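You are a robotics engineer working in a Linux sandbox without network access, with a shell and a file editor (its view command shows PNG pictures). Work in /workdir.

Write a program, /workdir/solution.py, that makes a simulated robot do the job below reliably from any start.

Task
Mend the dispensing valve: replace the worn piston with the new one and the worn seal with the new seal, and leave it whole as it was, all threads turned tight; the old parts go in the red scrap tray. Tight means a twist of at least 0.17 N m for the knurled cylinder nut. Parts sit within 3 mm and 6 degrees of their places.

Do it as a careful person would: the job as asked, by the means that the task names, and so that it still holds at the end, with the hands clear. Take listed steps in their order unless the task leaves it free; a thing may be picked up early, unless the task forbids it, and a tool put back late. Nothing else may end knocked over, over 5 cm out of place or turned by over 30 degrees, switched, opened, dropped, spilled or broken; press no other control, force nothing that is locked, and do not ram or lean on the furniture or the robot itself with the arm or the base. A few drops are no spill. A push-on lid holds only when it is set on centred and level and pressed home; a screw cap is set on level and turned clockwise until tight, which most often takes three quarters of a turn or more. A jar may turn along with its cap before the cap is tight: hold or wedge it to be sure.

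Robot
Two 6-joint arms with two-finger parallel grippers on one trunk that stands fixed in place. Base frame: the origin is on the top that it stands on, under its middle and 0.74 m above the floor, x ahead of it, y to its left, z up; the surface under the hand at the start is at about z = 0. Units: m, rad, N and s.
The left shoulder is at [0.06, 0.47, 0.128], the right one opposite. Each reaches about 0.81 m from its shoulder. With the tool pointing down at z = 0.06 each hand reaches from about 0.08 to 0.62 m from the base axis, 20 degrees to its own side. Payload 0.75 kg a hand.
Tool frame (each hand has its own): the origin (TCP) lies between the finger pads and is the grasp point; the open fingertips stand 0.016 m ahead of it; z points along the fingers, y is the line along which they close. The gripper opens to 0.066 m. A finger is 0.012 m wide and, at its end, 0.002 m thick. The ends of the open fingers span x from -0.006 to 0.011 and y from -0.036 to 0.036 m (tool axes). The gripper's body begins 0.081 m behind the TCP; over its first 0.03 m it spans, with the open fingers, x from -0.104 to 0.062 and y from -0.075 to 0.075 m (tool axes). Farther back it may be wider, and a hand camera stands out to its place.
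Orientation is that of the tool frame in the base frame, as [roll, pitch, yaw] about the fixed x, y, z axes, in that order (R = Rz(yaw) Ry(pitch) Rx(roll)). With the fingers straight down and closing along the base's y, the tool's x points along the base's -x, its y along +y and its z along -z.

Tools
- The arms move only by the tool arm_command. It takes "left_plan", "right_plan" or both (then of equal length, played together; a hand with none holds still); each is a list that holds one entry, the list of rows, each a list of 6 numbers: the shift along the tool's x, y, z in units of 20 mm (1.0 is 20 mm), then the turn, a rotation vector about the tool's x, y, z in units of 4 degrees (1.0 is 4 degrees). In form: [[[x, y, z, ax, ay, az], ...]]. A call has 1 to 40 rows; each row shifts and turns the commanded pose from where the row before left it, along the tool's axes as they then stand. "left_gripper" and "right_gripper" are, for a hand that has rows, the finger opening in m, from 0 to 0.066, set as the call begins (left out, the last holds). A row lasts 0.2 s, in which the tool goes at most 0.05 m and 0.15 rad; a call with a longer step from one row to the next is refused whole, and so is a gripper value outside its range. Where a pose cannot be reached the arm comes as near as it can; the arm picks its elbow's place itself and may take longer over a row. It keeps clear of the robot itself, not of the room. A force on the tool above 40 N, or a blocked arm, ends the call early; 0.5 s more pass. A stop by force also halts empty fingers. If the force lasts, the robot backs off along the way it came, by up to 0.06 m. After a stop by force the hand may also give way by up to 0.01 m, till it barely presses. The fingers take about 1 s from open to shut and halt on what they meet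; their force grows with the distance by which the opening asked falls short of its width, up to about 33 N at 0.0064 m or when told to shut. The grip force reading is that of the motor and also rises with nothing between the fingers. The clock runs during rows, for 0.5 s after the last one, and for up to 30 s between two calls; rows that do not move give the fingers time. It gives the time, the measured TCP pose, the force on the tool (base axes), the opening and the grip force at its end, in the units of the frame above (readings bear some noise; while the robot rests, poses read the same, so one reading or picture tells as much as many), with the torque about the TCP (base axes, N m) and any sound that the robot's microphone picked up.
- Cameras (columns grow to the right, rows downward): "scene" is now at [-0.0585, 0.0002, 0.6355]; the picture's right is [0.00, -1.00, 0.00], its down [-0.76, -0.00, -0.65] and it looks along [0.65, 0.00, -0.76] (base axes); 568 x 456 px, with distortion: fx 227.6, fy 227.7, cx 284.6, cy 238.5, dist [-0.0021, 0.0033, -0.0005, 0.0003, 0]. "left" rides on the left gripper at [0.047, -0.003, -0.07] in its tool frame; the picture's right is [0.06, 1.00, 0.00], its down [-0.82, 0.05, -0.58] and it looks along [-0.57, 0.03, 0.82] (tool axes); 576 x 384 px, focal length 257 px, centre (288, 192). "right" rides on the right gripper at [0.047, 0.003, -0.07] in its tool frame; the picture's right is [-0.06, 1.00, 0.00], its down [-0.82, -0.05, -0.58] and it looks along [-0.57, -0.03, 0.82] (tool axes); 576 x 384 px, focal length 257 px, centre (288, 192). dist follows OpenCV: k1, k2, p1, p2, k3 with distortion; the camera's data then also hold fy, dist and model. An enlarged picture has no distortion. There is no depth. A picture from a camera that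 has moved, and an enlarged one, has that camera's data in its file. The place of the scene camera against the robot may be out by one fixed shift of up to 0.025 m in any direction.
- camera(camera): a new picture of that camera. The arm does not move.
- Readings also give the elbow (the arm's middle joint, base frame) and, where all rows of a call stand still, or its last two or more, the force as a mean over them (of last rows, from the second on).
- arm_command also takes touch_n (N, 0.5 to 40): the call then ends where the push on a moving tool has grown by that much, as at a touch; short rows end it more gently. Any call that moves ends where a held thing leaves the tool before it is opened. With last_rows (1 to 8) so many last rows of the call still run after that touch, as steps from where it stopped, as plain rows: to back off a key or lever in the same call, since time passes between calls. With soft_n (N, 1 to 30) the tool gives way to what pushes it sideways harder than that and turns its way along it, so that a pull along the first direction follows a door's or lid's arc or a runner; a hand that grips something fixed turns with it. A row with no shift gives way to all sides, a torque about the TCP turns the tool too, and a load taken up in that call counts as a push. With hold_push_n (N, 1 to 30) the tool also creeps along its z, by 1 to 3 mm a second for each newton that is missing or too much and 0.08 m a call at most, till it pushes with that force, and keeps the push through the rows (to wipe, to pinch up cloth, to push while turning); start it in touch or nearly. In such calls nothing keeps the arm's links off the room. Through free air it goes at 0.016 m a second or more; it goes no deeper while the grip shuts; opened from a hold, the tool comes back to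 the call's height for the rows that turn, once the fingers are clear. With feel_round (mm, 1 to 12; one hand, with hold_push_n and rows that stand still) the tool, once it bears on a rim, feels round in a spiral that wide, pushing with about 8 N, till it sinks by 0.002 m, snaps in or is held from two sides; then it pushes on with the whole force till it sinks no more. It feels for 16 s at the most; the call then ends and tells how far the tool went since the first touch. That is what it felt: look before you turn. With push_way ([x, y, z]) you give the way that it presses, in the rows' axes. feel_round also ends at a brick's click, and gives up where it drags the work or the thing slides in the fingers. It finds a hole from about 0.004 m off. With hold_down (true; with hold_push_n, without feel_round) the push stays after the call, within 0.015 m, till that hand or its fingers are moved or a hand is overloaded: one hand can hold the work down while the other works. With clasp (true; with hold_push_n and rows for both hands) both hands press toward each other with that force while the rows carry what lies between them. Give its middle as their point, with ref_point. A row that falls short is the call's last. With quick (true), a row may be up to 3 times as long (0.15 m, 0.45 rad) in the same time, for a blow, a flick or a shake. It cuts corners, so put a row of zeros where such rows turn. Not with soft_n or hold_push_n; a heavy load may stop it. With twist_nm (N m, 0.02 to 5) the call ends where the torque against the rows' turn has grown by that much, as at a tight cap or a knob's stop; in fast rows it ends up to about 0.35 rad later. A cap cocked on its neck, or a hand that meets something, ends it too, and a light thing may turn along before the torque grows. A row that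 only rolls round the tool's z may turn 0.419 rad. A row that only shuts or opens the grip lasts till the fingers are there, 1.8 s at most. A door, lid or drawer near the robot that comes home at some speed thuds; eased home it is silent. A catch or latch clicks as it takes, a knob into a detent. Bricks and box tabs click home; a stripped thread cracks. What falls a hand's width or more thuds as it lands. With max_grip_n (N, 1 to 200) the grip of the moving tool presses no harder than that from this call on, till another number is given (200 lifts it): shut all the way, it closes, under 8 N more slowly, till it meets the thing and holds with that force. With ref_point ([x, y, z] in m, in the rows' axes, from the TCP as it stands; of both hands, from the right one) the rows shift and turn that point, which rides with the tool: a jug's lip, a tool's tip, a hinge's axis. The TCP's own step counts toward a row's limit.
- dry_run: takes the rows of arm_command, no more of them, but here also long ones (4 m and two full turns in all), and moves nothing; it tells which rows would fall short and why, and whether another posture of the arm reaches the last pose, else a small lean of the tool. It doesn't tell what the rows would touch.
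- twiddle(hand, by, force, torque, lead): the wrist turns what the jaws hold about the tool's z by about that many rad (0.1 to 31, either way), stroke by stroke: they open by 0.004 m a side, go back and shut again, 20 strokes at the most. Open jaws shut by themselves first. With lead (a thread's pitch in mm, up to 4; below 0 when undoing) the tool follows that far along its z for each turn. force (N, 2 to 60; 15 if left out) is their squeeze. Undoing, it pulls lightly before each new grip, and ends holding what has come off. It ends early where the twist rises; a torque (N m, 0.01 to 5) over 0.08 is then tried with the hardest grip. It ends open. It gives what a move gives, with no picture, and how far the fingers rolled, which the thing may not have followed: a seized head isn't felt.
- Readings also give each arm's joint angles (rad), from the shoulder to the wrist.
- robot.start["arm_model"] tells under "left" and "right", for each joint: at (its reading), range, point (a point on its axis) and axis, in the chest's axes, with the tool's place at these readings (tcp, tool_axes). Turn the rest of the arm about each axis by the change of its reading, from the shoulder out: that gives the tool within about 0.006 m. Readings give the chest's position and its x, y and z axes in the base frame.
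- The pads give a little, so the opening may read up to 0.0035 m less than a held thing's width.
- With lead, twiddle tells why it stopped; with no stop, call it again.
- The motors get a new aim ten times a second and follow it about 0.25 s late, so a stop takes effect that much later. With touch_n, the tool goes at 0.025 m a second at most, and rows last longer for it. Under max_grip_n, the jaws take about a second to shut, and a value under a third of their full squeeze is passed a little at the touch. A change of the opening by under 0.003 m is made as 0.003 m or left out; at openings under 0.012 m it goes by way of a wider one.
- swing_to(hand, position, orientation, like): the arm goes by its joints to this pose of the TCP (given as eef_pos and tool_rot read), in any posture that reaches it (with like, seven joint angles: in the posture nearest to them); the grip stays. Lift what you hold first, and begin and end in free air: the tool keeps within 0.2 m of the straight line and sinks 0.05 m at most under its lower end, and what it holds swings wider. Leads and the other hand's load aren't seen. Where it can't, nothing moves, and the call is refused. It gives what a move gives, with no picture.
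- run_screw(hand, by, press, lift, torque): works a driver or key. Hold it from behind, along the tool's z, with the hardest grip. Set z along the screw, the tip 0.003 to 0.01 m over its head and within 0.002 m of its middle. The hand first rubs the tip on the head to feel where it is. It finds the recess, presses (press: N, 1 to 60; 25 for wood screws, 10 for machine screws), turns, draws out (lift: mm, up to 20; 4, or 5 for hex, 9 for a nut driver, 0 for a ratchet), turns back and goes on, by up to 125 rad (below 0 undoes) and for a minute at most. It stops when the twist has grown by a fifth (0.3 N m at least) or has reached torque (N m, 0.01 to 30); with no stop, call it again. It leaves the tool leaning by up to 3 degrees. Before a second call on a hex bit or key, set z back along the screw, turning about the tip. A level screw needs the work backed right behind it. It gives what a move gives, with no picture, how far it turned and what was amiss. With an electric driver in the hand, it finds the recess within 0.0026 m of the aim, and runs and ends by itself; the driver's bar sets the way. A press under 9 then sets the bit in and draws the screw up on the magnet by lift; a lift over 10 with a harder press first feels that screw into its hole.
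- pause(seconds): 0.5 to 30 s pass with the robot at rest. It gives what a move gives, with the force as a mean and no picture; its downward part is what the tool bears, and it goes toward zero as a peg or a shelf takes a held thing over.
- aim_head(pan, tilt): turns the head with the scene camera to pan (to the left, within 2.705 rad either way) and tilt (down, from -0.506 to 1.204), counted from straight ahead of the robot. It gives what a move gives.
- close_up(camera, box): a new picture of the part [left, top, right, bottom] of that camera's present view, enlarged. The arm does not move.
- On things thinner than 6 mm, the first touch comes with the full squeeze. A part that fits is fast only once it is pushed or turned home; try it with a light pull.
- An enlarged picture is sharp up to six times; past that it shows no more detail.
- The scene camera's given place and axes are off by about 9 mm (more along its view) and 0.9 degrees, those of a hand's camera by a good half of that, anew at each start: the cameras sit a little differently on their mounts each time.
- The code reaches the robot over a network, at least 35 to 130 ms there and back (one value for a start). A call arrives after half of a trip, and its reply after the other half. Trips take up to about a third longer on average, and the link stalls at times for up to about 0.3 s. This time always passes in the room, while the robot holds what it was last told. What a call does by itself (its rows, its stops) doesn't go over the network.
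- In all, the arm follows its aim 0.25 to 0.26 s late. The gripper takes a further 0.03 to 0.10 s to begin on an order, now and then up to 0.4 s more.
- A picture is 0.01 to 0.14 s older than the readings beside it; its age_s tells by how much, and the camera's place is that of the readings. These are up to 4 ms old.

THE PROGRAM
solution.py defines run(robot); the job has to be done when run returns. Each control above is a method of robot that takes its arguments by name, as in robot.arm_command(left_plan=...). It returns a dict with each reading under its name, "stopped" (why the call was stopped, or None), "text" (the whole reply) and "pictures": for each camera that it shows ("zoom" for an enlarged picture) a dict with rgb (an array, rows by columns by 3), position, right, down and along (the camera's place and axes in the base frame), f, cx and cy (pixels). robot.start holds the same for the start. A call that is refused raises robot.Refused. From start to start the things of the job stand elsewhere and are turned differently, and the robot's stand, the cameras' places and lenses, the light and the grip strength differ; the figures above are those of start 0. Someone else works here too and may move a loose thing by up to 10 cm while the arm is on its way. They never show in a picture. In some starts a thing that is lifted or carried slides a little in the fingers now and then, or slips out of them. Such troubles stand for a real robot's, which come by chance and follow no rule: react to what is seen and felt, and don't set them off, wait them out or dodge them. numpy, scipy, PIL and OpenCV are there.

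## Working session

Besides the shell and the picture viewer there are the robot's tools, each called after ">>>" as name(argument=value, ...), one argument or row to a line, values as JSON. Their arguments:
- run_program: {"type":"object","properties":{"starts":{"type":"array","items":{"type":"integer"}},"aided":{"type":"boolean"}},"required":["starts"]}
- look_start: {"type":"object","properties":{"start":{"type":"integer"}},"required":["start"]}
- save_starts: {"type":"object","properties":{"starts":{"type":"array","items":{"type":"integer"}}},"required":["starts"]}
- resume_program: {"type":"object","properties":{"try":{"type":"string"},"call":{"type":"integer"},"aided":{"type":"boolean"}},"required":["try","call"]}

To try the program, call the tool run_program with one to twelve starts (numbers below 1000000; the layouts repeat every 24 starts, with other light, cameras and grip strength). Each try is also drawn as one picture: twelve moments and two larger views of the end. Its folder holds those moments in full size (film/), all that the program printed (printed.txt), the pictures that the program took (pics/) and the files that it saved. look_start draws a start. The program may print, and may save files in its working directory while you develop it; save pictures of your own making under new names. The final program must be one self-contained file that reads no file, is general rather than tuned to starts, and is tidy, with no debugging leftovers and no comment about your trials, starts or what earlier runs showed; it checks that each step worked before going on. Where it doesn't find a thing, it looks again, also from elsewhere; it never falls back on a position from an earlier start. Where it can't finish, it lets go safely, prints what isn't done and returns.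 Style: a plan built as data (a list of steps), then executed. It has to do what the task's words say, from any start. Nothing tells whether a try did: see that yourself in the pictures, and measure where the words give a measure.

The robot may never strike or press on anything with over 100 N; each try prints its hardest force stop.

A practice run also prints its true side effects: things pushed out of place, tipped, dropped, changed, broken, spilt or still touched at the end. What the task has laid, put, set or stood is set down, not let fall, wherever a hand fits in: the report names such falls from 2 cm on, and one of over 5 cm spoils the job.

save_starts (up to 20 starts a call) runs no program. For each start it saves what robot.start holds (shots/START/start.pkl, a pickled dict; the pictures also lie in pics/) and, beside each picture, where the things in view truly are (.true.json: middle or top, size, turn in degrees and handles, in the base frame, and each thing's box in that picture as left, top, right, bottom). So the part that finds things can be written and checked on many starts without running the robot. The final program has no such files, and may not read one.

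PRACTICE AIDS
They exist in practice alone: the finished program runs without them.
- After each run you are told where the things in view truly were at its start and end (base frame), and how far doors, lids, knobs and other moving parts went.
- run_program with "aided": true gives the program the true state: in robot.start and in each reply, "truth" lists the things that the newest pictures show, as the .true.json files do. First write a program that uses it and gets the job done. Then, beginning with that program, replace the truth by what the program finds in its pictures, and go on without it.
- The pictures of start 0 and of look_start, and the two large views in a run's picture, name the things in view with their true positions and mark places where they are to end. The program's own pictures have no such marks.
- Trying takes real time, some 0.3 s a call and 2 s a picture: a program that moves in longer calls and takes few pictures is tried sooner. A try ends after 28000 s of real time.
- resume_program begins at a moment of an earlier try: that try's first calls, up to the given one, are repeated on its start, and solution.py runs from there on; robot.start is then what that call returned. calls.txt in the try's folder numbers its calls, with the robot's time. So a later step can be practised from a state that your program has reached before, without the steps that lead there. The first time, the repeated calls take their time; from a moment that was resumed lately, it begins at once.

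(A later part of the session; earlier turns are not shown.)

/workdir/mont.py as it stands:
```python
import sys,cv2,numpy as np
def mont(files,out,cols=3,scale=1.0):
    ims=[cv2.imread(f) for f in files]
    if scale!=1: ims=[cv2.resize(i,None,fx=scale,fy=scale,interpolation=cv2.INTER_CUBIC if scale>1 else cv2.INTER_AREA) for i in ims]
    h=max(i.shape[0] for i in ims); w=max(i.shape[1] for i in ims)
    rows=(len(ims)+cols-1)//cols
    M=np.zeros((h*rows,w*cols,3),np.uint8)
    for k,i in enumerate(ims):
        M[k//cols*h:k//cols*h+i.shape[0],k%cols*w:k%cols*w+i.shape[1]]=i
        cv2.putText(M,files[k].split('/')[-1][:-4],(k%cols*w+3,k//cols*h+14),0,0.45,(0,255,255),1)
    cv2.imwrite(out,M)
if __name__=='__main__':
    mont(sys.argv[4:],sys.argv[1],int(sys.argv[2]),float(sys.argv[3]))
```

```bash
cd /workdir; ls runs/053_start158/film | tr '\n' ' '; grep swing runs/053_start158/calls.txt | tr '\n' ';'; echo; ls runs/053_start158/pics | grep png | sort -n | tr '\n' ' ' | sed 's/.png//g'; echo; grep swing runs/053_start157/calls.txt | tr '\n' ';'
```

```text
00_0s.png 01_28s.png 02_80s.png 03_115s.png 04_192s.png 05_270s.png 06_431s.png 07_609s.png 08_755s.png 09_886s.png 10_1093s.png 11_1242s.png 1 1.2 s swing_to;3 4.9 s swing_to;282 514.6 s swing_to;
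000_left 000_right 000_scene 007_scene 008_scene 009_zoom 010_zoom 011_zoom 012_zoom 013_zoom 014_zoom 015_zoom 016_zoom 018_zoom 019_zoom 020_scene 022_zoom 024_zoom 027_right 028_zoom 030_right 033_right 035_right 038_zoom 040_zoom 044_left 045_zoom 048_left 051_left 053_left 054_zoom 055_zoom 056_zoom 060_left 061_zoom 064_left 077_zoom 085_zoom 091_zoom 098_zoom 104_zoom 112_zoom 119_zoom 125_zoom 129_zoom 133_zoom 134_zoom 135_zoom 139_left 140_zoom 142_left 152_zoom 162_zoom 167_zoom 173_zoom 179_zoom 186_zoom 192_zoom 197_zoom 200_zoom 204_zoom 205_zoom 206_zoom 209_left 210_zoom 213_left 218_zoom 220_zoom 225_zoom 226_zoom 227_zoom 230_left 231_zoom 233_left 237_zoom 239_zoom 243_zoom 244_zoom 245_zoom 246_zoom 247_zoom 251_left 252_zoom 254_left 258_zoom 260_left 261_zoom 266_zoom 267_zoom 268_zoom 269_zoom 272_left 273_zoom 275_left 280_zoom 282_left 283_zoom 287_zoom 288_zoom 293_zoom 294_zoom 297_zoom 299_zoom 305_zoom 309_zoom 311_zoom 319_right 327_zoom 330_zoom 332_zoom 337_zoom 341_zoom 345_right 356_zoom 357_zoom 358_zoom 359_zoom 360_zoom 361_zoom 362_zoom 363_zoom 366_zoom 368_zoom 373_zoom 377_left 378_zoom 394_left 395_zoom 399_left 404_left 405_zoom 406_zoom 409_zoom 411_zoom 416_zoom 419_left 420_zoom 431_left 432_zoom 433_zoom 436_zoom 438_zoom 442_zoom 445_left 446_zoom 454_left 455_zoom 456_zoom 459_zoom 461_zoom 464_zoom 467_left 468_zoom 478_left 479_zoom 490_left 491_zoom 492_zoom 495_zoom 497_zoom 503_zoom 506_left 507_zoom 514_zoom 521_zoom 528_zoom 535_zoom 541_zoom 548_zoom 553_zoom 565_zoom 583_zoom 602_zoom 620_left 621_zoom 622_zoom 625_zoom 627_zoom 632_zoom 635_left 636_zoom 641_left 642_zoom 660_zoom 669_zoom 674_zoom 680_zoom 685_zoom 692_zoom 698_zoom 712_zoom 730_zoom 747_zoom 761_left 762_zoom 
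1 1.1 s swing_to;14 11.3 s swing_to;23 25.2 s swing_to;98 162.7 s swing_to;255 445.4 s swing_to;342 604.5 s swing_to;357 640.5 s swing_to;
```

View /workdir/runs/053_start158/film.png

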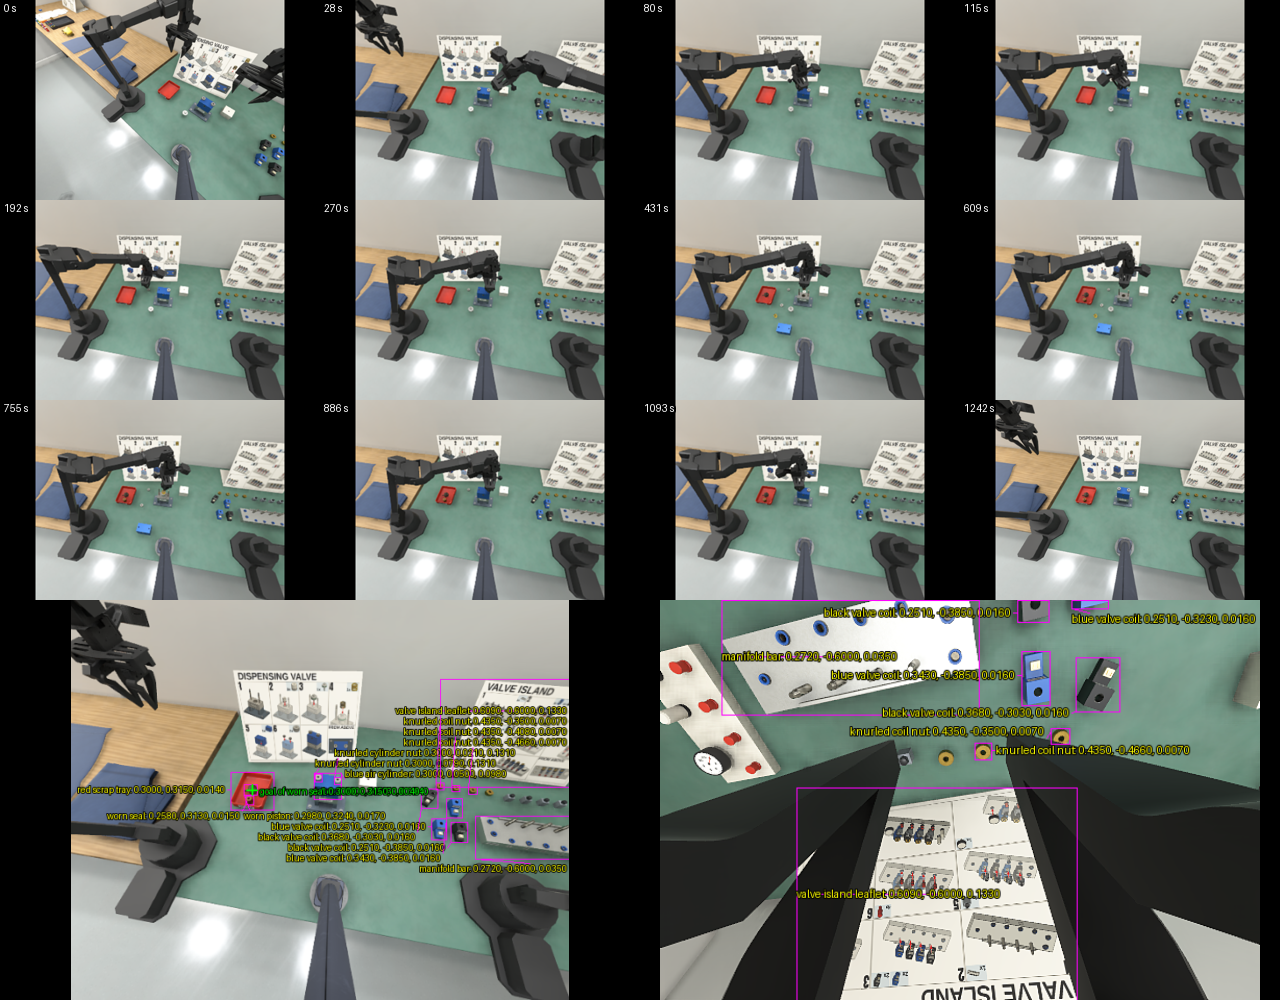

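```bash
cd /workdir/runs/053_start158/pics; python3 /workdir/mont.py /workdir/pics/a.png 7 0.33 009_zoom.png 010_zoom.png 011_zoom.png 012_zoom.png 013_zoom.png 014_zoom.png 015_zoom.png 016_zoom.png 018_zoom.png 019_zoom.png 054_zoom.png 055_zoom.png 056_zoom.png 287_zoom.png 288_zoom.png 293_zoom.png 294_zoom.png 297_zoom.png 299_zoom.png 305_zoom.png 309_zoom.png 311_zoom.png 319_right.png 327_zoom.png 330_zoom.png 332_zoom.png 337_zoom.png 341_zoom.png 345_right.png 356_zoom.png 357_zoom.png 358_zoom.png 359_zoom.png 360_zoom.png 361_zoom.png 362_zoom.png 363_zoom.png 366_zoom.png; cat /workdir/dev/find.py; sed -n 100,152p /workdir/dev/model.py
```

```text
from model import *
# ---------------------------------------------------------------- finding things in pictures

class Chart:
    """A square of a level plane as a view shows it, seen from straight above.

    Known things hide parts of it, but what lies under the height of the floor is only a background.
    """

    def __init__(self, view, known, middle, reach, cell, floor=-1.0):
        self.view, self.middle, self.cell, self.half = view, np.asarray(middle, float), cell, int(reach / cell)
        steps = np.arange(-self.half, self.half + 1) * cell
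        self.points = self.middle + np.stack(np.meshgrid(steps, steps, [0], indexing="ij"), -1)[:, :, 0]
        pixels = view.project(self.points)
        self.rgb, self.seen = view.colours(pixels), view.inside(pixels, 1)
        self.tints = tints(self.rgb) - view.mat
        self.mat = self.seen & (np.linalg.norm(self.tints, axis=-1) < 0.13)
        self.red = (self.tints[..., 0] > 0.6) & (self.tints @ [0.4, 1] > 0.27)
        known = [thing for thing in known if thing[0] is not TRAY.shape]
        self.hidden = ~self.seen | self.shadow(known, 0.002, floor + 0.008)
        self.other = ~self.mat & ~self.red & ~self.hidden & ~self.shadow(known, 0.002)
        self.scenery = self.unchanged(*view.backdrop) if view.backdrop else np.zeros_like(self.seen)

    def unchanged(self, earlier, loose):
        """The cells that look as they did in an earlier view, exposure aside, and held no loose thing then."""
        pixels = earlier.project(self.points)
        ratios = np.log((self.rgb + 10) / (earlier.colours(pixels) + 10))
        alike = np.abs(ratios - np.median(ratios, axis=(0, 1))).max(-1) < 0.12
        return alike & earlier.inside(pixels, 1) & ~self.shadow(loose, 0.004)

    def shadow(self, things, grow=0.0, above=-1.0):
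        """The cells in front of or behind those solids of the things that rise above some height."""
        mask, eye = np.zeros(self.seen.shape, np.uint8), self.view.T[:3, 3]
        for shape, T in things:
            for corners in shape.corners:
                ways = apply(T, corners) - eye
                if ways[:, 2].max() + eye[2] < above:
                    continue
                cast = eye + ways * (self.middle[2] - eye[2]) / np.minimum(ways[:, 2:], -0.005)
                cells = np.clip((cast - self.middle)[:, 1::-1] / self.cell + self.half, -3e4, 3e4)
                cv2.fillConvexPoly(mask, cv2.convexHull(np.int32(np.rint(cells * 16))), 1, cv2.LINE_8, 4)
        return self.widen(mask, grow)

    def widen(self, mask, by):
        size = 2 * int(round(by / self.cell)) + 1
        return cv2.dilate(np.uint8(mask), cv2.getStructuringElement(cv2.MORPH_ELLIPSE, (size, size))) > 0

    def evidence(self, kind):
        """For each cell: 1 for the kind's colour, -1 for another, between for the mat's, which bright metal mirrors."""
        along, across = np.moveaxis(self.tints @ np.c_[kind.tint, kind.tint[::-1] * [1, -1]] / (kind.tint @ kind.tint), -1, 0)
        likeness = np.clip(5 * np.min([along - 0.4, 2.2 - along, 0.2 + 0.5 * along - np.abs(across)], axis=0), -1, 1)
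        likeness[self.mat] = np.maximum(likeness[self.mat], -0.4)
        likeness[self.scenery] = -0.4
        likeness[self.red] = 1 if kind is TRAY else -1
        o_ring = (self.tints[..., 0] < -0.12) & (self.tints[..., 1] < 0)
        return np.float32(np.where(self.hidden | o_ring, 0, likeness))

    def scores(self, evidence, inside, kind):
        """How well an outline, laid on each cell in turn, holds the evidence and has bare mat round it."""
        rim = self.widen(inside, 0.9 * kind.radius) & ~self.widen(inside, 0.25 * kind.radius)
        far = np.abs(np.argwhere(rim) - self.half).max(initial=1)
        part = (slice(self.half - far, self.half + far + 1),) * 2
        total = cv2.filter2D(evidence, -1, np.float32(inside[part]), borderType=cv2.BORDER_CONSTANT)
        crowd = np.float32(self.other & ~self.scenery)
        total -= kind.alone * cv2.filter2D(crowd, -1, np.float32(rim[part]), borderType=cv2.BORDER_CONSTANT)
        return total * self.cell ** 2 / (np.pi * kind.radius ** 2)


def candidates(view, kind, known, middle, reach, floor=0.0):
    """Places within the reach where a patch of the kind's size and colour shows, the likeliest first."""
    chart = Chart(view, known, [middle[0], middle[1], floor + min(kind.anchor[2], 0.025)], reach, kind.radius / 6, floor)
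    disc = np.linalg.norm(chart.points - chart.middle, axis=-1) < 1.1 * kind.radius
    scores = chart.scores(chart.evidence(kind), disc, kind)
    peaks = (scores > 0.12) & (scores == cv2.dilate(scores, np.ones((17, 17))))
    return chart.points[peaks][np.argsort(-scores[peaks])]


def on_ray(view, kind, floor, point, tilt, heading):
    """The pose at rest on a floor in which the kind's anchor is seen in the direction of a point."""
    height = apply(kind.lying(EZ * floor, tilt, heading), kind.anchor)[2]
    return kind.lying(np.r_[view.at_height(view.project(point), height)[:2], floor], tilt, heading)


def guesses(view, kind, known, point, floor=0.0):
    """The poses near a point whose outlines suit the colours best, with their scores, the likeliest first."""
    extent = np.linalg.norm(np.vstack(kind.shape.corners) - kind.anchor, axis=1).max()
    chart = Chart(view, known, point, 1.8 * extent + 1.5 * kind.radius, kind.radius / 14, floor)
    evidence, found, kept = chart.evidence(kind), [], []
    near = np.linalg.norm(chart.points - chart.middle, axis=-1) < 1.2 * kind.radius
    for tilt in kind.tilts:
        for heading in kind.headings(tilt, np.radians(10 if kind.round else 6)):
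            inside = chart.shadow([(kind.shape, on_ray(view, kind, floor, point, tilt, heading))])
            scores = np.where(near, chart.scores(evidence, inside, kind), -9)
            found.append((scores.max(), chart.points.reshape(-1, 3)[scores.argmax()], tilt, heading))
    apart = 0.3 if kind.round else 0.1
    for score, at, tilt, heading in sorted(found, key=lambda guess: -guess[0]):
        if score > 0 and len(kept) < 12 and all(tilt != t or np.cos(heading - h) < np.cos(apart) for _, _, t, h in kept):
            kept.append((score, at, tilt, heading))
    return [(score, on_ray(view, kind, floor, *rest)) for score, *rest in kept]


def refine(view, kind, T, screens, spread, reaches=(2.5, 1.5, 1, 0.6, 0.4), search=0):
    """The pose next to T at which the kind's edges fit the picture, and how well they do."""
    def place(step):
        return nudged(T @ pose(kind.anchor), step) @ pose(-kind.anchor)

    match = fit([(view, kind.shape, place, screens)], spread, np.array(reaches) * MM, search)
    return place(match.numbers), match


def colour_score(view, kind, T, known):
    """The mean evidence within the kind's outline at a pose, and the share of that outline that can be judged."""
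    chart = Chart(view, known, apply(T, kind.anchor), 4 * kind.radius, kind.radius / 14, kind.shape.bottom(T))
    evidence = chart.evidence(kind)[chart.shadow([(kind.shape, T)])]
    return evidence.sum() / max(np.count_nonzero(evidence), 1), np.count_nonzero(evidence) / max(len(evidence), 1)


def identify(view, kind, known, point, floor, rise, expected=None):
    """The pose of a thing of this kind that lies near a point and how sure that is; rise is the doubt in its height."""
    def rated(guess, search, weight):
        T, _ = refine(view, kind, guess, known, [0.004, 0.004, 0.0001, 0.01, 0.01, 0.1], (2.5, 1.5, 1), search)
        T, match = refine(view, kind, T, known, [0.004, 0.004, min(rise, kind.leeway(T)), 0.01, 0.01, 0.1], (0.8, 0.6, 0.4))
        colour, judged = colour_score(view, kind, T, known)
        log('     guess tilt %.0f weight %.2f share %.2f n %d colour %.2f judged %.2f' % (np.degrees(angle(T[:3, 2], EZ)), weight, match.share, match.count, colour, judged), apply(T, kind.anchor) * 1000)  #dev
        return weight * match.share * np.clip(2 * colour + 0.6, 0, 1) * min(1, judged / 0.4), T, weight

    found, likely = (0.0, None, 0), guesses(view, kind, known, point, floor)
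    tried = [(guess, 0.006, min(np.sqrt(score / likely[0][0]) + 0.2, 1)) for score, guess in likely]
    for guess, search, weight in [(expected, 0, 1.3), (expected, 0.006, 1.1)] * (expected is not None) + tried:
        if weight > max(0.7, found[0] + 0.1):
            found = max(found, rated(guess, search, weight), key=first)
    for turn in (0.1, -0.1) if 0.25 < found[0] < 0.85 * found[2] and abs(found[1][2, 2]) < 0.9 else ():
        turned = nudged(found[1] @ pose(kind.anchor), np.r_[0, 0, 0, EZ * turn]) @ pose(-kind.anchor)
        found = max(found, rated(turned, 0, found[2]), key=first)
    if found[1] is not None and kind.squat:
        reverse = found[1] @ pose(kind.anchor, rot(EX * np.pi)) @ pose(-kind.anchor)
        found = max(found, rated(reverse, 0, 0.95 * found[2]), key=first)
    return found[:2]


def clutter(chart):
    """Points on whatever else stands on the mat: as tall as the patch that it hides allows, and leaning back if tall."""
    eye, stuff = chart.view.T[:3, 3], cv2.morphologyEx(np.uint8(chart.other), cv2.MORPH_OPEN, np.ones((3, 3)))
    stuff = cv2.morphologyEx(stuff, cv2.MORPH_CLOSE, np.ones((3, 3))) > 0
    ranges, points = np.arange(0.2, 1.3, chart.cell), [np.zeros((0, 3))]
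    for bearing in np.arange(-1.0, 0.75, 0.012):
        line = eye * [1, 1, 0] + np.outer(ranges, [np.cos(bearing), np.sin(bearing), 0])
        cells = np.clip(np.rint((line - chart.middle)[:, :2] / chart.cell).astype(int) + chart.half, 0, 2 * chart.half)
        for near, far in np.flatnonzero(np.diff(np.r_[0, stuff[tuple(cells.T)], 0])).reshape(-1, 2):
            along, foot = ranges[near:far][:38], 0.012 if far - near > 40 else 0.035
            heights = np.minimum(eye[2] * (1 - along / ranges[far - 1]), foot + 1.6 * (along - along[0]))
            points.append(line[near:far][:38] + np.outer(heights, EZ))
            points.append(line[near] + np.outer(np.arange(0, heights[0], 0.01), EZ))
    return np.vstack(points)
        return [(rest + over, rest) for rest in rests for over in overs[:2 if rest else 3] if not over or rest + over < tilt]

    def settled(self, T):
        """The pose at which it comes to rest when it is let go at T, on a level floor."""
        tilt = angle(T[:3, 2], EZ)
        back = (tilt - self.tilts[self.tilts < tilt + 0.1].max()) * unit(np.cross(T[:3, 2], EZ))
        rest = nudged(T @ pose(self.anchor), np.r_[0, 0, 0, back]) @ pose(-self.anchor)
        return moved(rest, EZ * (self.shape.bottom(T) - self.shape.bottom(rest)))

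    def leeway(self, T):
        """How far a picture may correct its height; a spring on its side shows too little of an outline for that."""
        return 0.0001 if isinstance(self.shape, Coil) and abs(T[2, 2]) < 0.5 else 0.003

    def alike(self, T):
        """The poses that cannot be told from T."""
        return [spun(T, turn) for turn in np.arange(0, 6.28, self.step)]

    def grasp(self, lean):
        """The tool's pose in the thing's own frame; the fingers close along its x."""
        grip = self.grip if abs(lean) < 2.2 else min(self.grip, self.height - 0.009)
        return pose(EZ * grip, down(-np.pi / 2) @ rot(EY * lean)) @ pose(-self.pad)

    def grasps(self, most=np.pi):
        """The grasps across its width that lean by so much at the most."""
        return [self.grasp(lean) for lean in np.radians(np.arange(-165, 181, 15)) if abs(lean) < most + 0.01]

    def end_grasps(self):
        """The grasps by its two ends, if it is short enough."""
        turns = [rot(EZ * flip) for flip in (0, np.pi) if self.squat]
        return [pose(EZ * self.height / 2, rot(EX * np.pi / 2) @ R) @ pose(-self.pad) for R in turns]

    def span(self, grasp):
        return self.height if abs(grasp[2, 1]) > 0.7 else self.width


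def clear_of(span):
    """The opening at which the fingers pass a thing."""
    return min(span + 0.014, 0.066)


GREY = (0.23, 0.08)
SQUAT = dict(tilts=(0, 90, 180))
TOPPLING = dict(tilts=(0, 66, 90, 136, 180), laid=66)
SEAL = Kind(seal_shape().ring(3.13, 21.3), GREY, 11, 12, width=21, grip=17.5, **SQUAT)
WORN_SEAL = Kind(seal_shape().ring(4.55, 22), (0.5, -0.28), 11, 12, width=21, grip=17.5, **SQUAT)
PISTON = Kind(piston_shape(), (0.18, 0.05), 41, 16, width=33, grip=41, lean=45, **TOPPLING)
WORN_PISTON = Kind(piston_shape(), (0.3, -0.03), 41, 16, width=33, grip=41, lean=45, **TOPPLING)
SPRING = Kind(Coil(8.95, 1.17, 20), (0.38, -0.7), 10, 11, (0, 90), width=19.5, grip=11, lean=30)
NUT = Kind(nut_shape(), GREY, 8, 11, width=20.6, grip=8, pad=0, **SQUAT)
CYLINDER = Kind(Shape().box((-23.9, 23.9), (-38, 38), (0, 52)).ring(3.3, 52, (0, STUD)).ring(3.3, 52, (0, -STUD)),
                (-0.36, 0.58), 26, 34, round=False, width=47.8, grip=33, lean=15, alone=0.4)
HOLDER = Kind(Shape().box((-30, 30), (-30, 30), (0, 38), levels=(1,)).ring(3.4, 38), GREY, 19, 36, round=False)
TRAY = Kind(tray_shape(), (1.2, -0.09), 14, 62, round=False)
```

View /workdir/pics/a.png

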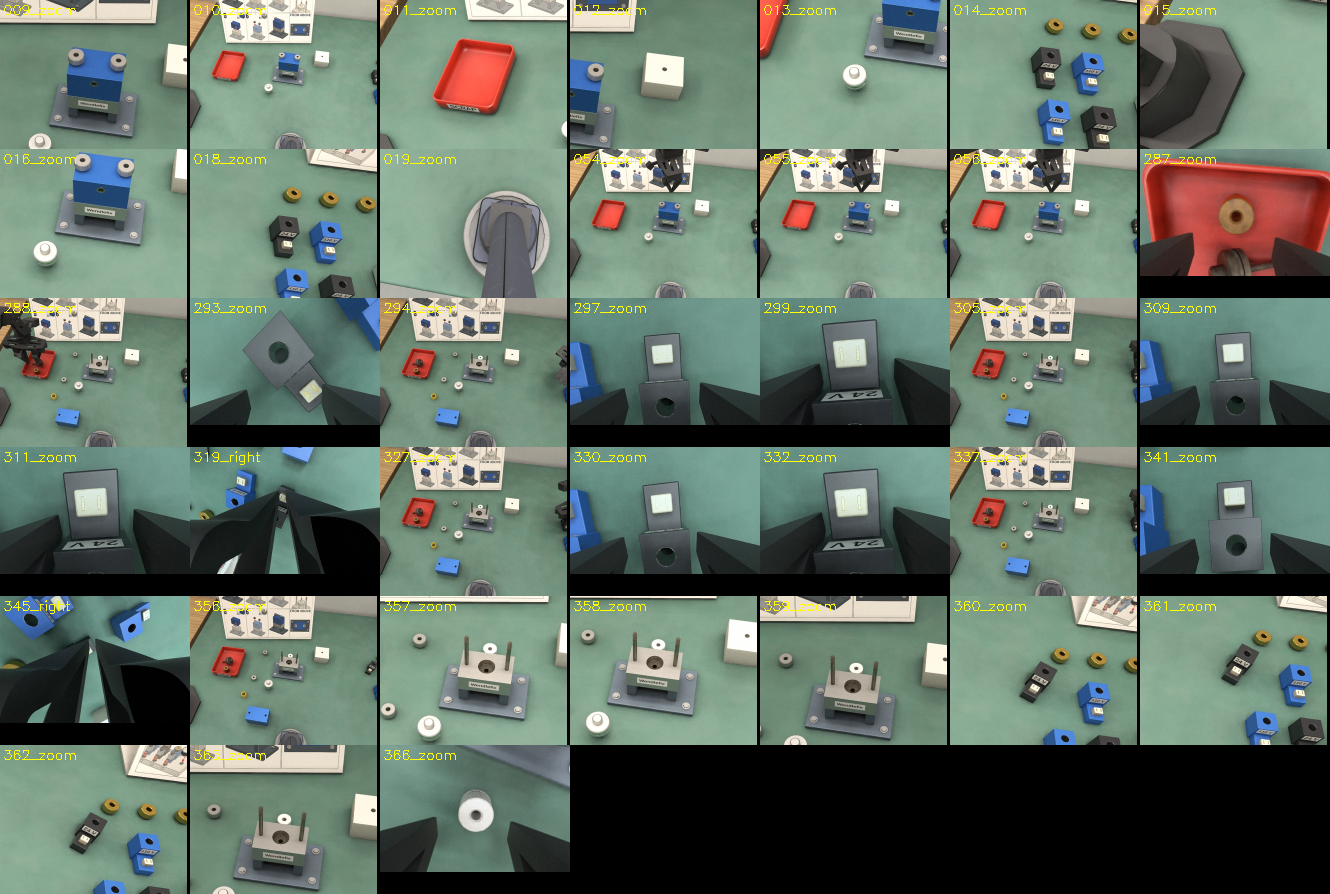

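```bash
cd /workdir; cmp solution.py solution_v4.py && echo same; wc -l solution.py dev/*.py | tail -40; cat dev/bench.py
```

```text
same
     48 dev/t16.py
      4 dev/t17.py
     18 dev/t18.py
     13 dev/t19.py
     22 dev/t2.py
      8 dev/t20.py
     20 dev/t21.py
     19 dev/t22.py
     16 dev/t23.py
     25 dev/t24.py
     60 dev/t25.py
      9 dev/t26.py
     15 dev/t27.py
     13 dev/t28.py
     16 dev/t29.py
     10 dev/t3.py
     33 dev/t30.py
     15 dev/t31.py
     17 dev/t32.py
     22 dev/t33.py
     13 dev/t34.py
     13 dev/t35.py
     19 dev/t36.py
     10 dev/t37.py
     11 dev/t38.py
     14 dev/t39.py
     48 dev/t4.py
     21 dev/t40.py
     11 dev/t41.py
      6 dev/t42.py
      3 dev/t4b.py
     45 dev/t5.py
     26 dev/t6.py
     10 dev/t7.py
     17 dev/t8.py
     23 dev/t9.py
    206 dev/vis.py
     32 dev/x1.py
     32 dev/x2.py
   5877 total
from arm import *
# ---------------------------------------------------------------- the bench and what is where on it

MARGIN = 0.004


def on_plate(point):
    return abs(point[0]) < 0.039 and abs(point[1]) < 0.065


class Thing:
    """One thing: its pose T in the valve's frame if that is known, or the arm that holds it and that arm's grasp.

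    A part of the valve has a seat, and meets it so much higher as its entry says. Margin is the least room that a hand
    must have to take it, and snags counts the attempts that have failed since it was last lifted.
    """

    def __init__(self, name, kind, seat=None, entry=0, seated=False):
        self.name, self.kind, self.entry, self.seated = name, kind, entry * MM, seated
        self.seat = None if seat is None else pose(np.array(seat) * MM)
        self.T, self.margin, self.snags = self.seat if seated else None, MARGIN, 0
        self.arm = self.grasp = self.planned = self.was = None

    @property
    def pose(self):
        return self.arm.tool @ inv(self.grasp) if self.arm else self.T

    @property
    def middle(self):
        return apply(self.pose, self.kind.anchor)

    @property
    def height(self):
        """How far it is above its seat."""
        return self.pose[2, 3] - self.seat[2, 3]

    @property
    def on_valve(self):
        """Whether it is in its seat, or has fallen on top of the valve."""
        return self.seated or (self.T is not None and self.middle[2] > 0.07)

    @property
    def last_seen(self):
        """The point on the mat under the place at which it was last known to be; None if it has not been seen."""
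        T = self.was if self.pose is None else self.pose
        return None if T is None else apply(T, self.kind.anchor) * [1, 1, 0]

    def over_seat(self, within):
        return np.linalg.norm((self.pose - self.seat)[:2, 3]) < within

    def lost(self):
        self.was = self.was if self.pose is None else self.pose
        self.T, self.arm, self.seated = None, None, False

    def seen_at(self, T):
        """Takes a new pose, turned about its own axis so as to be most like the old one."""
        old = self.was if self.T is None else self.T
        if old is not None:
            turn = inv(T) @ old
            turn = np.arctan2(turn[1, 0] - turn[0, 1], turn[0, 0] + turn[1, 1])
            T = spun(T, self.kind.step * round(turn / self.kind.step))
        self.T = T


class Head:
    """The scene camera; fix takes the poses that it gives into the valve's frame."""

    def __init__(self, robot):
        self.robot, self.mat, self.fix = robot, mat_tint(robot.start["pictures"]["scene"]), np.eye(4)
        self.whole = self.backdrop = None

    def turn(self, pan, tilt):
        self.robot.aim_head(pan=pan, tilt=tilt)
        self.picture()

    def picture(self, at=None, radius=0.0):
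        if at is None:
            picture = self.whole = self.robot.camera(camera="scene")["pictures"]["scene"]
        else:
            box = View(self.whole).box(apply(inv(self.fix), at), radius)
            picture = self.robot.close_up(camera="scene", box=box)["pictures"]["zoom"]
        view = View(picture, mat=self.mat, backdrop=self.backdrop)
        view.T = self.fix @ view.T
        return view


class Bench:
    """The robot and the things round it."""

    def __init__(self, robot):
        self.robot, self.head = robot, Head(robot)
        self.left, self.right = self.arms = Arm(robot, "left"), Arm(robot, "right")
        self.things = {thing.name: thing for thing in (
            Thing("left nut", NUT, (0, STUD, 124), 9.3, True), Thing("right nut", NUT, (0, -STUD, 124), 9.3, True),
            Thing("cylinder", CYLINDER, (0, 0, 72), 61, True), Thing("spring", SPRING, (0, 0, 98), 10, True),
            Thing("worn piston", WORN_PISTON, (0, 0, 50), 34, True), Thing("worn seal", WORN_SEAL, (0, 0, 62), 10, True),
            Thing("tray", TRAY), Thing("holder", HOLDER),
            Thing("new piston", PISTON, (0, 0, 50), 34), Thing("new seal", SEAL, (0, 0, 62), 10))}
        self.clutter, self.bare = np.zeros((0, 3)), np.zeros((0, 3))

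    def held_by(self, arm):
        return next((thing for thing in self.things.values() if thing.arm is arm), None)

    def valve(self, but=None):
        """The solids of the valve as far as it is put together, with their poses."""
        parts = [thing for thing in self.things.values() if thing.seated and thing is not but]
        if self.things["cylinder"].seated:
            parts = [thing for thing in parts if thing.kind in (CYLINDER, NUT)]
        return [(STAND, np.eye(4))] + [(thing.kind.shape, thing.T) for thing in parts]

    def ledge(self):
        """The height of the valve's top face, on which a fallen thing may come to rest."""
        return 0.124 if self.things["cylinder"].seated else 0.072

    def floor_under(self, thing):
        """The height of what a loose thing lies on: the mat, the tray, the valve's plate or its top."""
        return self.ledge() if thing.on_valve else 0.0065 * on_plate(thing.middle) + 0.004 * self.scrapped(thing)

    def loose(self, but=None):
        return [(thing.kind.shape, thing.pose) for thing in self.things.values()
                if not thing.seated and thing is not but and thing.pose is not None]

    def screens(self, camera, but=None):
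        """All that may hide something from a camera."""
        robot = [camera.fingers] if camera in self.arms else self.left.body() + self.right.body()
        return self.valve(but) + self.loose(but) + robot

    def cloud(self, but=None):
        """Points on all that the hand has to keep clear of."""
        solids = self.valve(but) + self.loose(but) + [(MAST, self.left.base)]
        return np.vstack([apply(T, shape.skin) for shape, T in solids] + [self.clutter])

    def find_valve(self, camera, view, near, reach):
        """The valve's pose in the frame of a view, found by its blue cylinder, or None."""
        lift, T = pose(self.things["cylinder"].seat[:3, 3]), view.T
        view.T = inv(lift) @ T
        best = (0.5, None)
        for point in candidates(view, CYLINDER, [], near, reach)[:3]:
            close = camera.picture(apply(lift, point), 0.11)
            seen = close.T
            for _, guess in guesses(view, CYLINDER, [], point)[:6]:
                close.T = inv(guess) @ seen
                match = register(close, self.valve(), [camera.fingers] if camera in self.arms else [], 0.01,
                                 (0.03, 0.05 if camera in self.arms else 0.016), (6, 5, 4, 3, 2, 1.5, 1, 0.7))
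                log("  valve? share %.2f n %d" % (match.share, match.count), guess[:3, 3] * 1000, "yaw %.2f" % rotvec(guess)[2], match.numbers * 1000)  #dev
                if match.share > best[0]:
                    best = match.share, seen @ inv(close.T)
                    keep("valve", close, self.valve())  #dev
                if best[0] > 0.65:
                    break
            if best[1] is not None:
                break
        view.T = T
        return best[1]

    def look(self, arm):
        """Corrects where the arm thinks its hand is, by the valve in its camera's picture."""
        view = arm.picture()
        before = view.T  #dev
        if not arm.calibrated:
            valve = self.find_valve(arm, view, np.zeros(3), 0.1)
            if valve is None:
                return False
            view.T = inv(valve) @ view.T
        match = register(view, self.valve(), self.loose() + [arm.fingers])
        log("   look share %.2f n %d" % (match.share, match.count), gap(before @ inv(arm.mount), view.T @ inv(arm.mount)) * 1000); keep("look", view, self.valve(), self.loose() + [arm.fingers])  #dev
        good = match.share > 0.5 and match.count > 40
        if good:
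            arm.learn(view.T, match.information)
        return good

    def suspects(self, view, thing, known, place):
        """Patches that may be a loose thing, each with its floor: on the valve, then round a place or all over the bench."""
        areas = [((0, -0.03, 0), 0.33 + 2.5 * thing.kind.radius, 0.0) if place is None else (place, 0.16, 0.0)]
        if thing.last_seen is not None:
            ledge, near = (np.zeros(3), 0.04, self.ledge()), (thing.last_seen, 0.16, 0.0)
            areas = [ledge] * (thing.kind.radius < 0.02) + [near] * (place is None) + areas
        for near, reach, floor in areas:
            for point in candidates(view, thing.kind, known, near, reach, floor)[:5]:
                yield point, floor or 0.0065 * on_plate(point)

    def search(self, camera, view, thing, place=None, least=0.46):
        """Searches a view for a loose thing, with a closer look at each likely patch; tells whether it shows."""
        known, best = self.screens(camera, thing), (least, None)
        for point, floor in self.suspects(view, thing, known, place):
            close = camera.picture(point, 2 * thing.kind.radius + 0.02)
            sure, T = identify(close, thing.kind, known, point, floor, 0.003 if camera in self.arms else 0.0003)
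            away = 0 if thing.last_seen is None else np.linalg.norm((point - thing.last_seen)[:2])
            sure -= 0.12 * on_plate(point) + 0.7 * max(away - 0.16, 0)
            log("   seek", thing.name, point * 1000, "sure %.2f" % sure); keep("seek", close, [(thing.kind.shape, T)] if T is not None else [], known)  #dev
            best = max(best, (sure, T), key=first)
            if best[0] > 0.6:
                break
        if best[1] is None:
            thing.lost()
        else:
            self.note(thing, best[1])
        return best[1] is not None

    def note(self, thing, T):
        """Takes in where a loose thing was seen; what is in the tray goes with it."""
        if thing.kind is TRAY and thing.T is not None:
            for part in filter(self.scrapped, list(self.things.values())):
                part.T = moved(part.T, (T - thing.T)[:3, 3])
        thing.seen_at(T)
        self.clutter = self.clutter[np.linalg.norm((self.clutter - thing.middle)[:, :2], axis=1) > 1.5 * thing.kind.radius + 0.01]

    def stays(self, camera, view, thing):
        """Whether a view leaves it open, or shows, that a loose thing is where it was."""
        known = self.screens(camera, thing)
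        if thing.kind is not TRAY:
            colour, judged = colour_score(view, thing.kind, thing.T, known)
            return judged < 0.5 or colour > -0.2
        chart = Chart(view, known, thing.middle, 0.16, 0.003)
        outline = chart.shadow([(TRAY.shape, thing.T)])
        amiss = (chart.red & ~chart.widen(outline, 0.006)) | (chart.mat & ~chart.widen(~outline, 0.006))
        log("   tray amiss %.0f of %.0f" % (np.sum(amiss & ~chart.hidden) * 9, np.sum(outline & ~chart.hidden) * 9))  #dev
        return np.sum(amiss & ~chart.hidden) * chart.cell ** 2 < 0.0006

    def glance(self):
        """Checks with the head that the loose things are where they were, and searches for those that are not."""
        view = self.head.picture(np.array([0, 0.02, 0]), 0.33)
        keep("glance", view, self.loose(), self.valve())  #dev
        for thing in self.things.values():
            if thing.seated or thing.arm or self.scrapped(thing):
                continue
            if thing.T is None or not self.stays(self.head, view, thing):
                if thing.T is not None: log("   gone:", thing.name)  #dev
                self.search(self.head, view, thing)
        self.head.backdrop = self.head.backdrop or (view, self.loose())

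    def scrapped(self, thing):
        tray = self.things["tray"]
        if thing.kind not in (WORN_PISTON, WORN_SEAL) or thing.T is None or thing.arm or tray.T is None:
            return False
        return bool(np.all(np.abs(apply(inv(tray.T), thing.middle)) < [0.06, 0.045, 0.05]))

    def chart(self):
        """Notes with the head where the mat is bare and what else stands on it."""
        view = self.head.picture()
        known = self.screens(self.head)
        chart = Chart(view, known, (0.1, 0, 0), 0.6, 0.005)
        chart.other &= ~chart.shadow(known, 0.012)
        self.clutter = clutter(chart)
        self.bare = chart.points[::4, ::4][~chart.widen(~chart.mat | chart.hidden, 0.04)[::4, ::4]]
```

```bash
cd /workdir; cat dev/find.py
```

```text
from model import *
# ---------------------------------------------------------------- finding things in pictures

class Chart:
    """A square of a level plane as a view shows it, seen from straight above.

    Known things hide parts of it, but what lies under the height of the floor is only a background.
    """

    def __init__(self, view, known, middle, reach, cell, floor=-1.0):
        self.view, self.middle, self.cell, self.half = view, np.asarray(middle, float), cell, int(reach / cell)
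        steps = np.arange(-self.half, self.half + 1) * cell
        self.points = self.middle + np.stack(np.meshgrid(steps, steps, [0], indexing="ij"), -1)[:, :, 0]
        pixels = view.project(self.points)
        self.rgb, self.seen = view.colours(pixels), view.inside(pixels, 1)
        self.tints = tints(self.rgb) - view.mat
        self.mat = self.seen & (np.linalg.norm(self.tints, axis=-1) < 0.13)
        self.red = (self.tints[..., 0] > 0.6) & (self.tints @ [0.4, 1] > 0.27)
        known = [thing for thing in known if thing[0] is not TRAY.shape]
        self.hidden = ~self.seen | self.shadow(known, 0.002, floor + 0.008)
        self.other = ~self.mat & ~self.red & ~self.hidden & ~self.shadow(known, 0.002)
        self.scenery = self.unchanged(*view.backdrop) if view.backdrop else np.zeros_like(self.seen)

    def unchanged(self, earlier, loose):
        """The cells that look as they did in an earlier view, exposure aside, and held no loose thing then."""
        pixels = earlier.project(self.points)
        ratios = np.log((self.rgb + 10) / (earlier.colours(pixels) + 10))
        alike = np.abs(ratios - np.median(ratios, axis=(0, 1))).max(-1) < 0.12
        return alike & earlier.inside(pixels, 1) & ~self.shadow(loose, 0.004)

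    def shadow(self, things, grow=0.0, above=-1.0):
        """The cells in front of or behind those solids of the things that rise above some height."""
        mask, eye = np.zeros(self.seen.shape, np.uint8), self.view.T[:3, 3]
        for shape, T in things:
            for corners in shape.corners:
                ways = apply(T, corners) - eye
                if ways[:, 2].max() + eye[2] < above:
                    continue
                cast = eye + ways * (self.middle[2] - eye[2]) / np.minimum(ways[:, 2:], -0.005)
                cells = np.clip((cast - self.middle)[:, 1::-1] / self.cell + self.half, -3e4, 3e4)
                cv2.fillConvexPoly(mask, cv2.convexHull(np.int32(np.rint(cells * 16))), 1, cv2.LINE_8, 4)
        return self.widen(mask, grow)

    def widen(self, mask, by):
        size = 2 * int(round(by / self.cell)) + 1
        return cv2.dilate(np.uint8(mask), cv2.getStructuringElement(cv2.MORPH_ELLIPSE, (size, size))) > 0

    def evidence(self, kind):
        """For each cell: 1 for the kind's colour, -1 for another, between for the mat's, which bright metal mirrors."""
        along, across = np.moveaxis(self.tints @ np.c_[kind.tint, kind.tint[::-1] * [1, -1]] / (kind.tint @ kind.tint), -1, 0)
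        likeness = np.clip(5 * np.min([along - 0.4, 2.2 - along, 0.2 + 0.5 * along - np.abs(across)], axis=0), -1, 1)
        likeness[self.mat] = np.maximum(likeness[self.mat], -0.4)
        likeness[self.scenery] = -0.4
        likeness[self.red] = 1 if kind is TRAY else -1
        o_ring = (self.tints[..., 0] < -0.12) & (self.tints[..., 1] < 0)
        return np.float32(np.where(self.hidden | o_ring, 0, likeness))

    def scores(self, evidence, inside, kind):
        """How well an outline, laid on each cell in turn, holds the evidence and has bare mat round it."""
        rim = self.widen(inside, 0.9 * kind.radius) & ~self.widen(inside, 0.25 * kind.radius)
        far = np.abs(np.argwhere(rim) - self.half).max(initial=1)
        part = (slice(self.half - far, self.half + far + 1),) * 2
        total = cv2.filter2D(evidence, -1, np.float32(inside[part]), borderType=cv2.BORDER_CONSTANT)
        crowd = np.float32(self.other & ~self.scenery)
        total -= kind.alone * cv2.filter2D(crowd, -1, np.float32(rim[part]), borderType=cv2.BORDER_CONSTANT)
        return total * self.cell ** 2 / (np.pi * kind.radius ** 2)


def candidates(view, kind, known, middle, reach, floor=0.0):
    """Places within the reach where a patch of the kind's size and colour shows, the likeliest first."""
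    chart = Chart(view, known, [middle[0], middle[1], floor + min(kind.anchor[2], 0.025)], reach, kind.radius / 6, floor)
    disc = np.linalg.norm(chart.points - chart.middle, axis=-1) < 1.1 * kind.radius
    scores = chart.scores(chart.evidence(kind), disc, kind)
    peaks = (scores > 0.12) & (scores == cv2.dilate(scores, np.ones((17, 17))))
    return chart.points[peaks][np.argsort(-scores[peaks])]


def on_ray(view, kind, floor, point, tilt, heading):
    """The pose at rest on a floor in which the kind's anchor is seen in the direction of a point."""
    height = apply(kind.lying(EZ * floor, tilt, heading), kind.anchor)[2]
    return kind.lying(np.r_[view.at_height(view.project(point), height)[:2], floor], tilt, heading)


def guesses(view, kind, known, point, floor=0.0):
    """The poses near a point whose outlines suit the colours best, with their scores, the likeliest first."""
    extent = np.linalg.norm(np.vstack(kind.shape.corners) - kind.anchor, axis=1).max()
    chart = Chart(view, known, point, 1.8 * extent + 1.5 * kind.radius, kind.radius / 14, floor)
    evidence, found, kept = chart.evidence(kind), [], []
    near = np.linalg.norm(chart.points - chart.middle, axis=-1) < 1.2 * kind.radius
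    for tilt in kind.tilts:
        for heading in kind.headings(tilt, np.radians(10 if kind.round else 6)):
            inside = chart.shadow([(kind.shape, on_ray(view, kind, floor, point, tilt, heading))])
            scores = np.where(near, chart.scores(evidence, inside, kind), -9)
            found.append((scores.max(), chart.points.reshape(-1, 3)[scores.argmax()], tilt, heading))
    apart = 0.3 if kind.round else 0.1
    for score, at, tilt, heading in sorted(found, key=lambda guess: -guess[0]):
        if score > 0 and len(kept) < 12 and all(tilt != t or np.cos(heading - h) < np.cos(apart) for _, _, t, h in kept):
            kept.append((score, at, tilt, heading))
    return [(score, on_ray(view, kind, floor, *rest)) for score, *rest in kept]


def refine(view, kind, T, screens, spread, reaches=(2.5, 1.5, 1, 0.6, 0.4), search=0):
    """The pose next to T at which the kind's edges fit the picture, and how well they do."""
    def place(step):
        return nudged(T @ pose(kind.anchor), step) @ pose(-kind.anchor)

    match = fit([(view, kind.shape, place, screens)], spread, np.array(reaches) * MM, search)
    return place(match.numbers), match


def colour_score(view, kind, T, known):
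    """The mean evidence within the kind's outline at a pose, and the share of that outline that can be judged."""
    chart = Chart(view, known, apply(T, kind.anchor), 4 * kind.radius, kind.radius / 14, kind.shape.bottom(T))
    evidence = chart.evidence(kind)[chart.shadow([(kind.shape, T)])]
    return evidence.sum() / max(np.count_nonzero(evidence), 1), np.count_nonzero(evidence) / max(len(evidence), 1)


def identify(view, kind, known, point, floor, rise, expected=None):
    """The pose of a thing of this kind that lies near a point and how sure that is; rise is the doubt in its height."""
    def rated(guess, search, weight):
        T, _ = refine(view, kind, guess, known, [0.004, 0.004, 0.0001, 0.01, 0.01, 0.1], (2.5, 1.5, 1), search)
        T, match = refine(view, kind, T, known, [0.004, 0.004, min(rise, kind.leeway(T)), 0.01, 0.01, 0.1], (0.8, 0.6, 0.4))
        colour, judged = colour_score(view, kind, T, known)
        log('     guess tilt %.0f weight %.2f share %.2f n %d colour %.2f judged %.2f' % (np.degrees(angle(T[:3, 2], EZ)), weight, match.share, match.count, colour, judged), apply(T, kind.anchor) * 1000)  #dev
        return weight * match.share * np.clip(2 * colour + 0.6, 0, 1) * min(1, judged / 0.4), T, weight

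    found, likely = (0.0, None, 0), guesses(view, kind, known, point, floor)
    tried = [(guess, 0.006, min(np.sqrt(score / likely[0][0]) + 0.2, 1)) for score, guess in likely]
    for guess, search, weight in [(expected, 0, 1.3), (expected, 0.006, 1.1)] * (expected is not None) + tried:
        if weight > max(0.7, found[0] + 0.1):
            found = max(found, rated(guess, search, weight), key=first)
    for turn in (0.1, -0.1) if 0.25 < found[0] < 0.85 * found[2] and abs(found[1][2, 2]) < 0.9 else ():
        turned = nudged(found[1] @ pose(kind.anchor), np.r_[0, 0, 0, EZ * turn]) @ pose(-kind.anchor)
        found = max(found, rated(turned, 0, found[2]), key=first)
    if found[1] is not None and kind.squat:
        reverse = found[1] @ pose(kind.anchor, rot(EX * np.pi)) @ pose(-kind.anchor)
        found = max(found, rated(reverse, 0, 0.95 * found[2]), key=first)
    return found[:2]


def clutter(chart):
    """Points on whatever else stands on the mat: as tall as the patch that it hides allows, and leaning back if tall."""
    eye, stuff = chart.view.T[:3, 3], cv2.morphologyEx(np.uint8(chart.other), cv2.MORPH_OPEN, np.ones((3, 3)))
    stuff = cv2.morphologyEx(stuff, cv2.MORPH_CLOSE, np.ones((3, 3))) > 0
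    ranges, points = np.arange(0.2, 1.3, chart.cell), [np.zeros((0, 3))]
    for bearing in np.arange(-1.0, 0.75, 0.012):
        line = eye * [1, 1, 0] + np.outer(ranges, [np.cos(bearing), np.sin(bearing), 0])
        cells = np.clip(np.rint((line - chart.middle)[:, :2] / chart.cell).astype(int) + chart.half, 0, 2 * chart.half)
        for near, far in np.flatnonzero(np.diff(np.r_[0, stuff[tuple(cells.T)], 0])).reshape(-1, 2):
            along, foot = ranges[near:far][:38], 0.012 if far - near > 40 else 0.035
            heights = np.minimum(eye[2] * (1 - along / ranges[far - 1]), foot + 1.6 * (along - along[0]))
            points.append(line[near:far][:38] + np.outer(heights, EZ))
            points.append(line[near] + np.outer(np.arange(0, heights[0], 0.01), EZ))
    return np.vstack(points)
```

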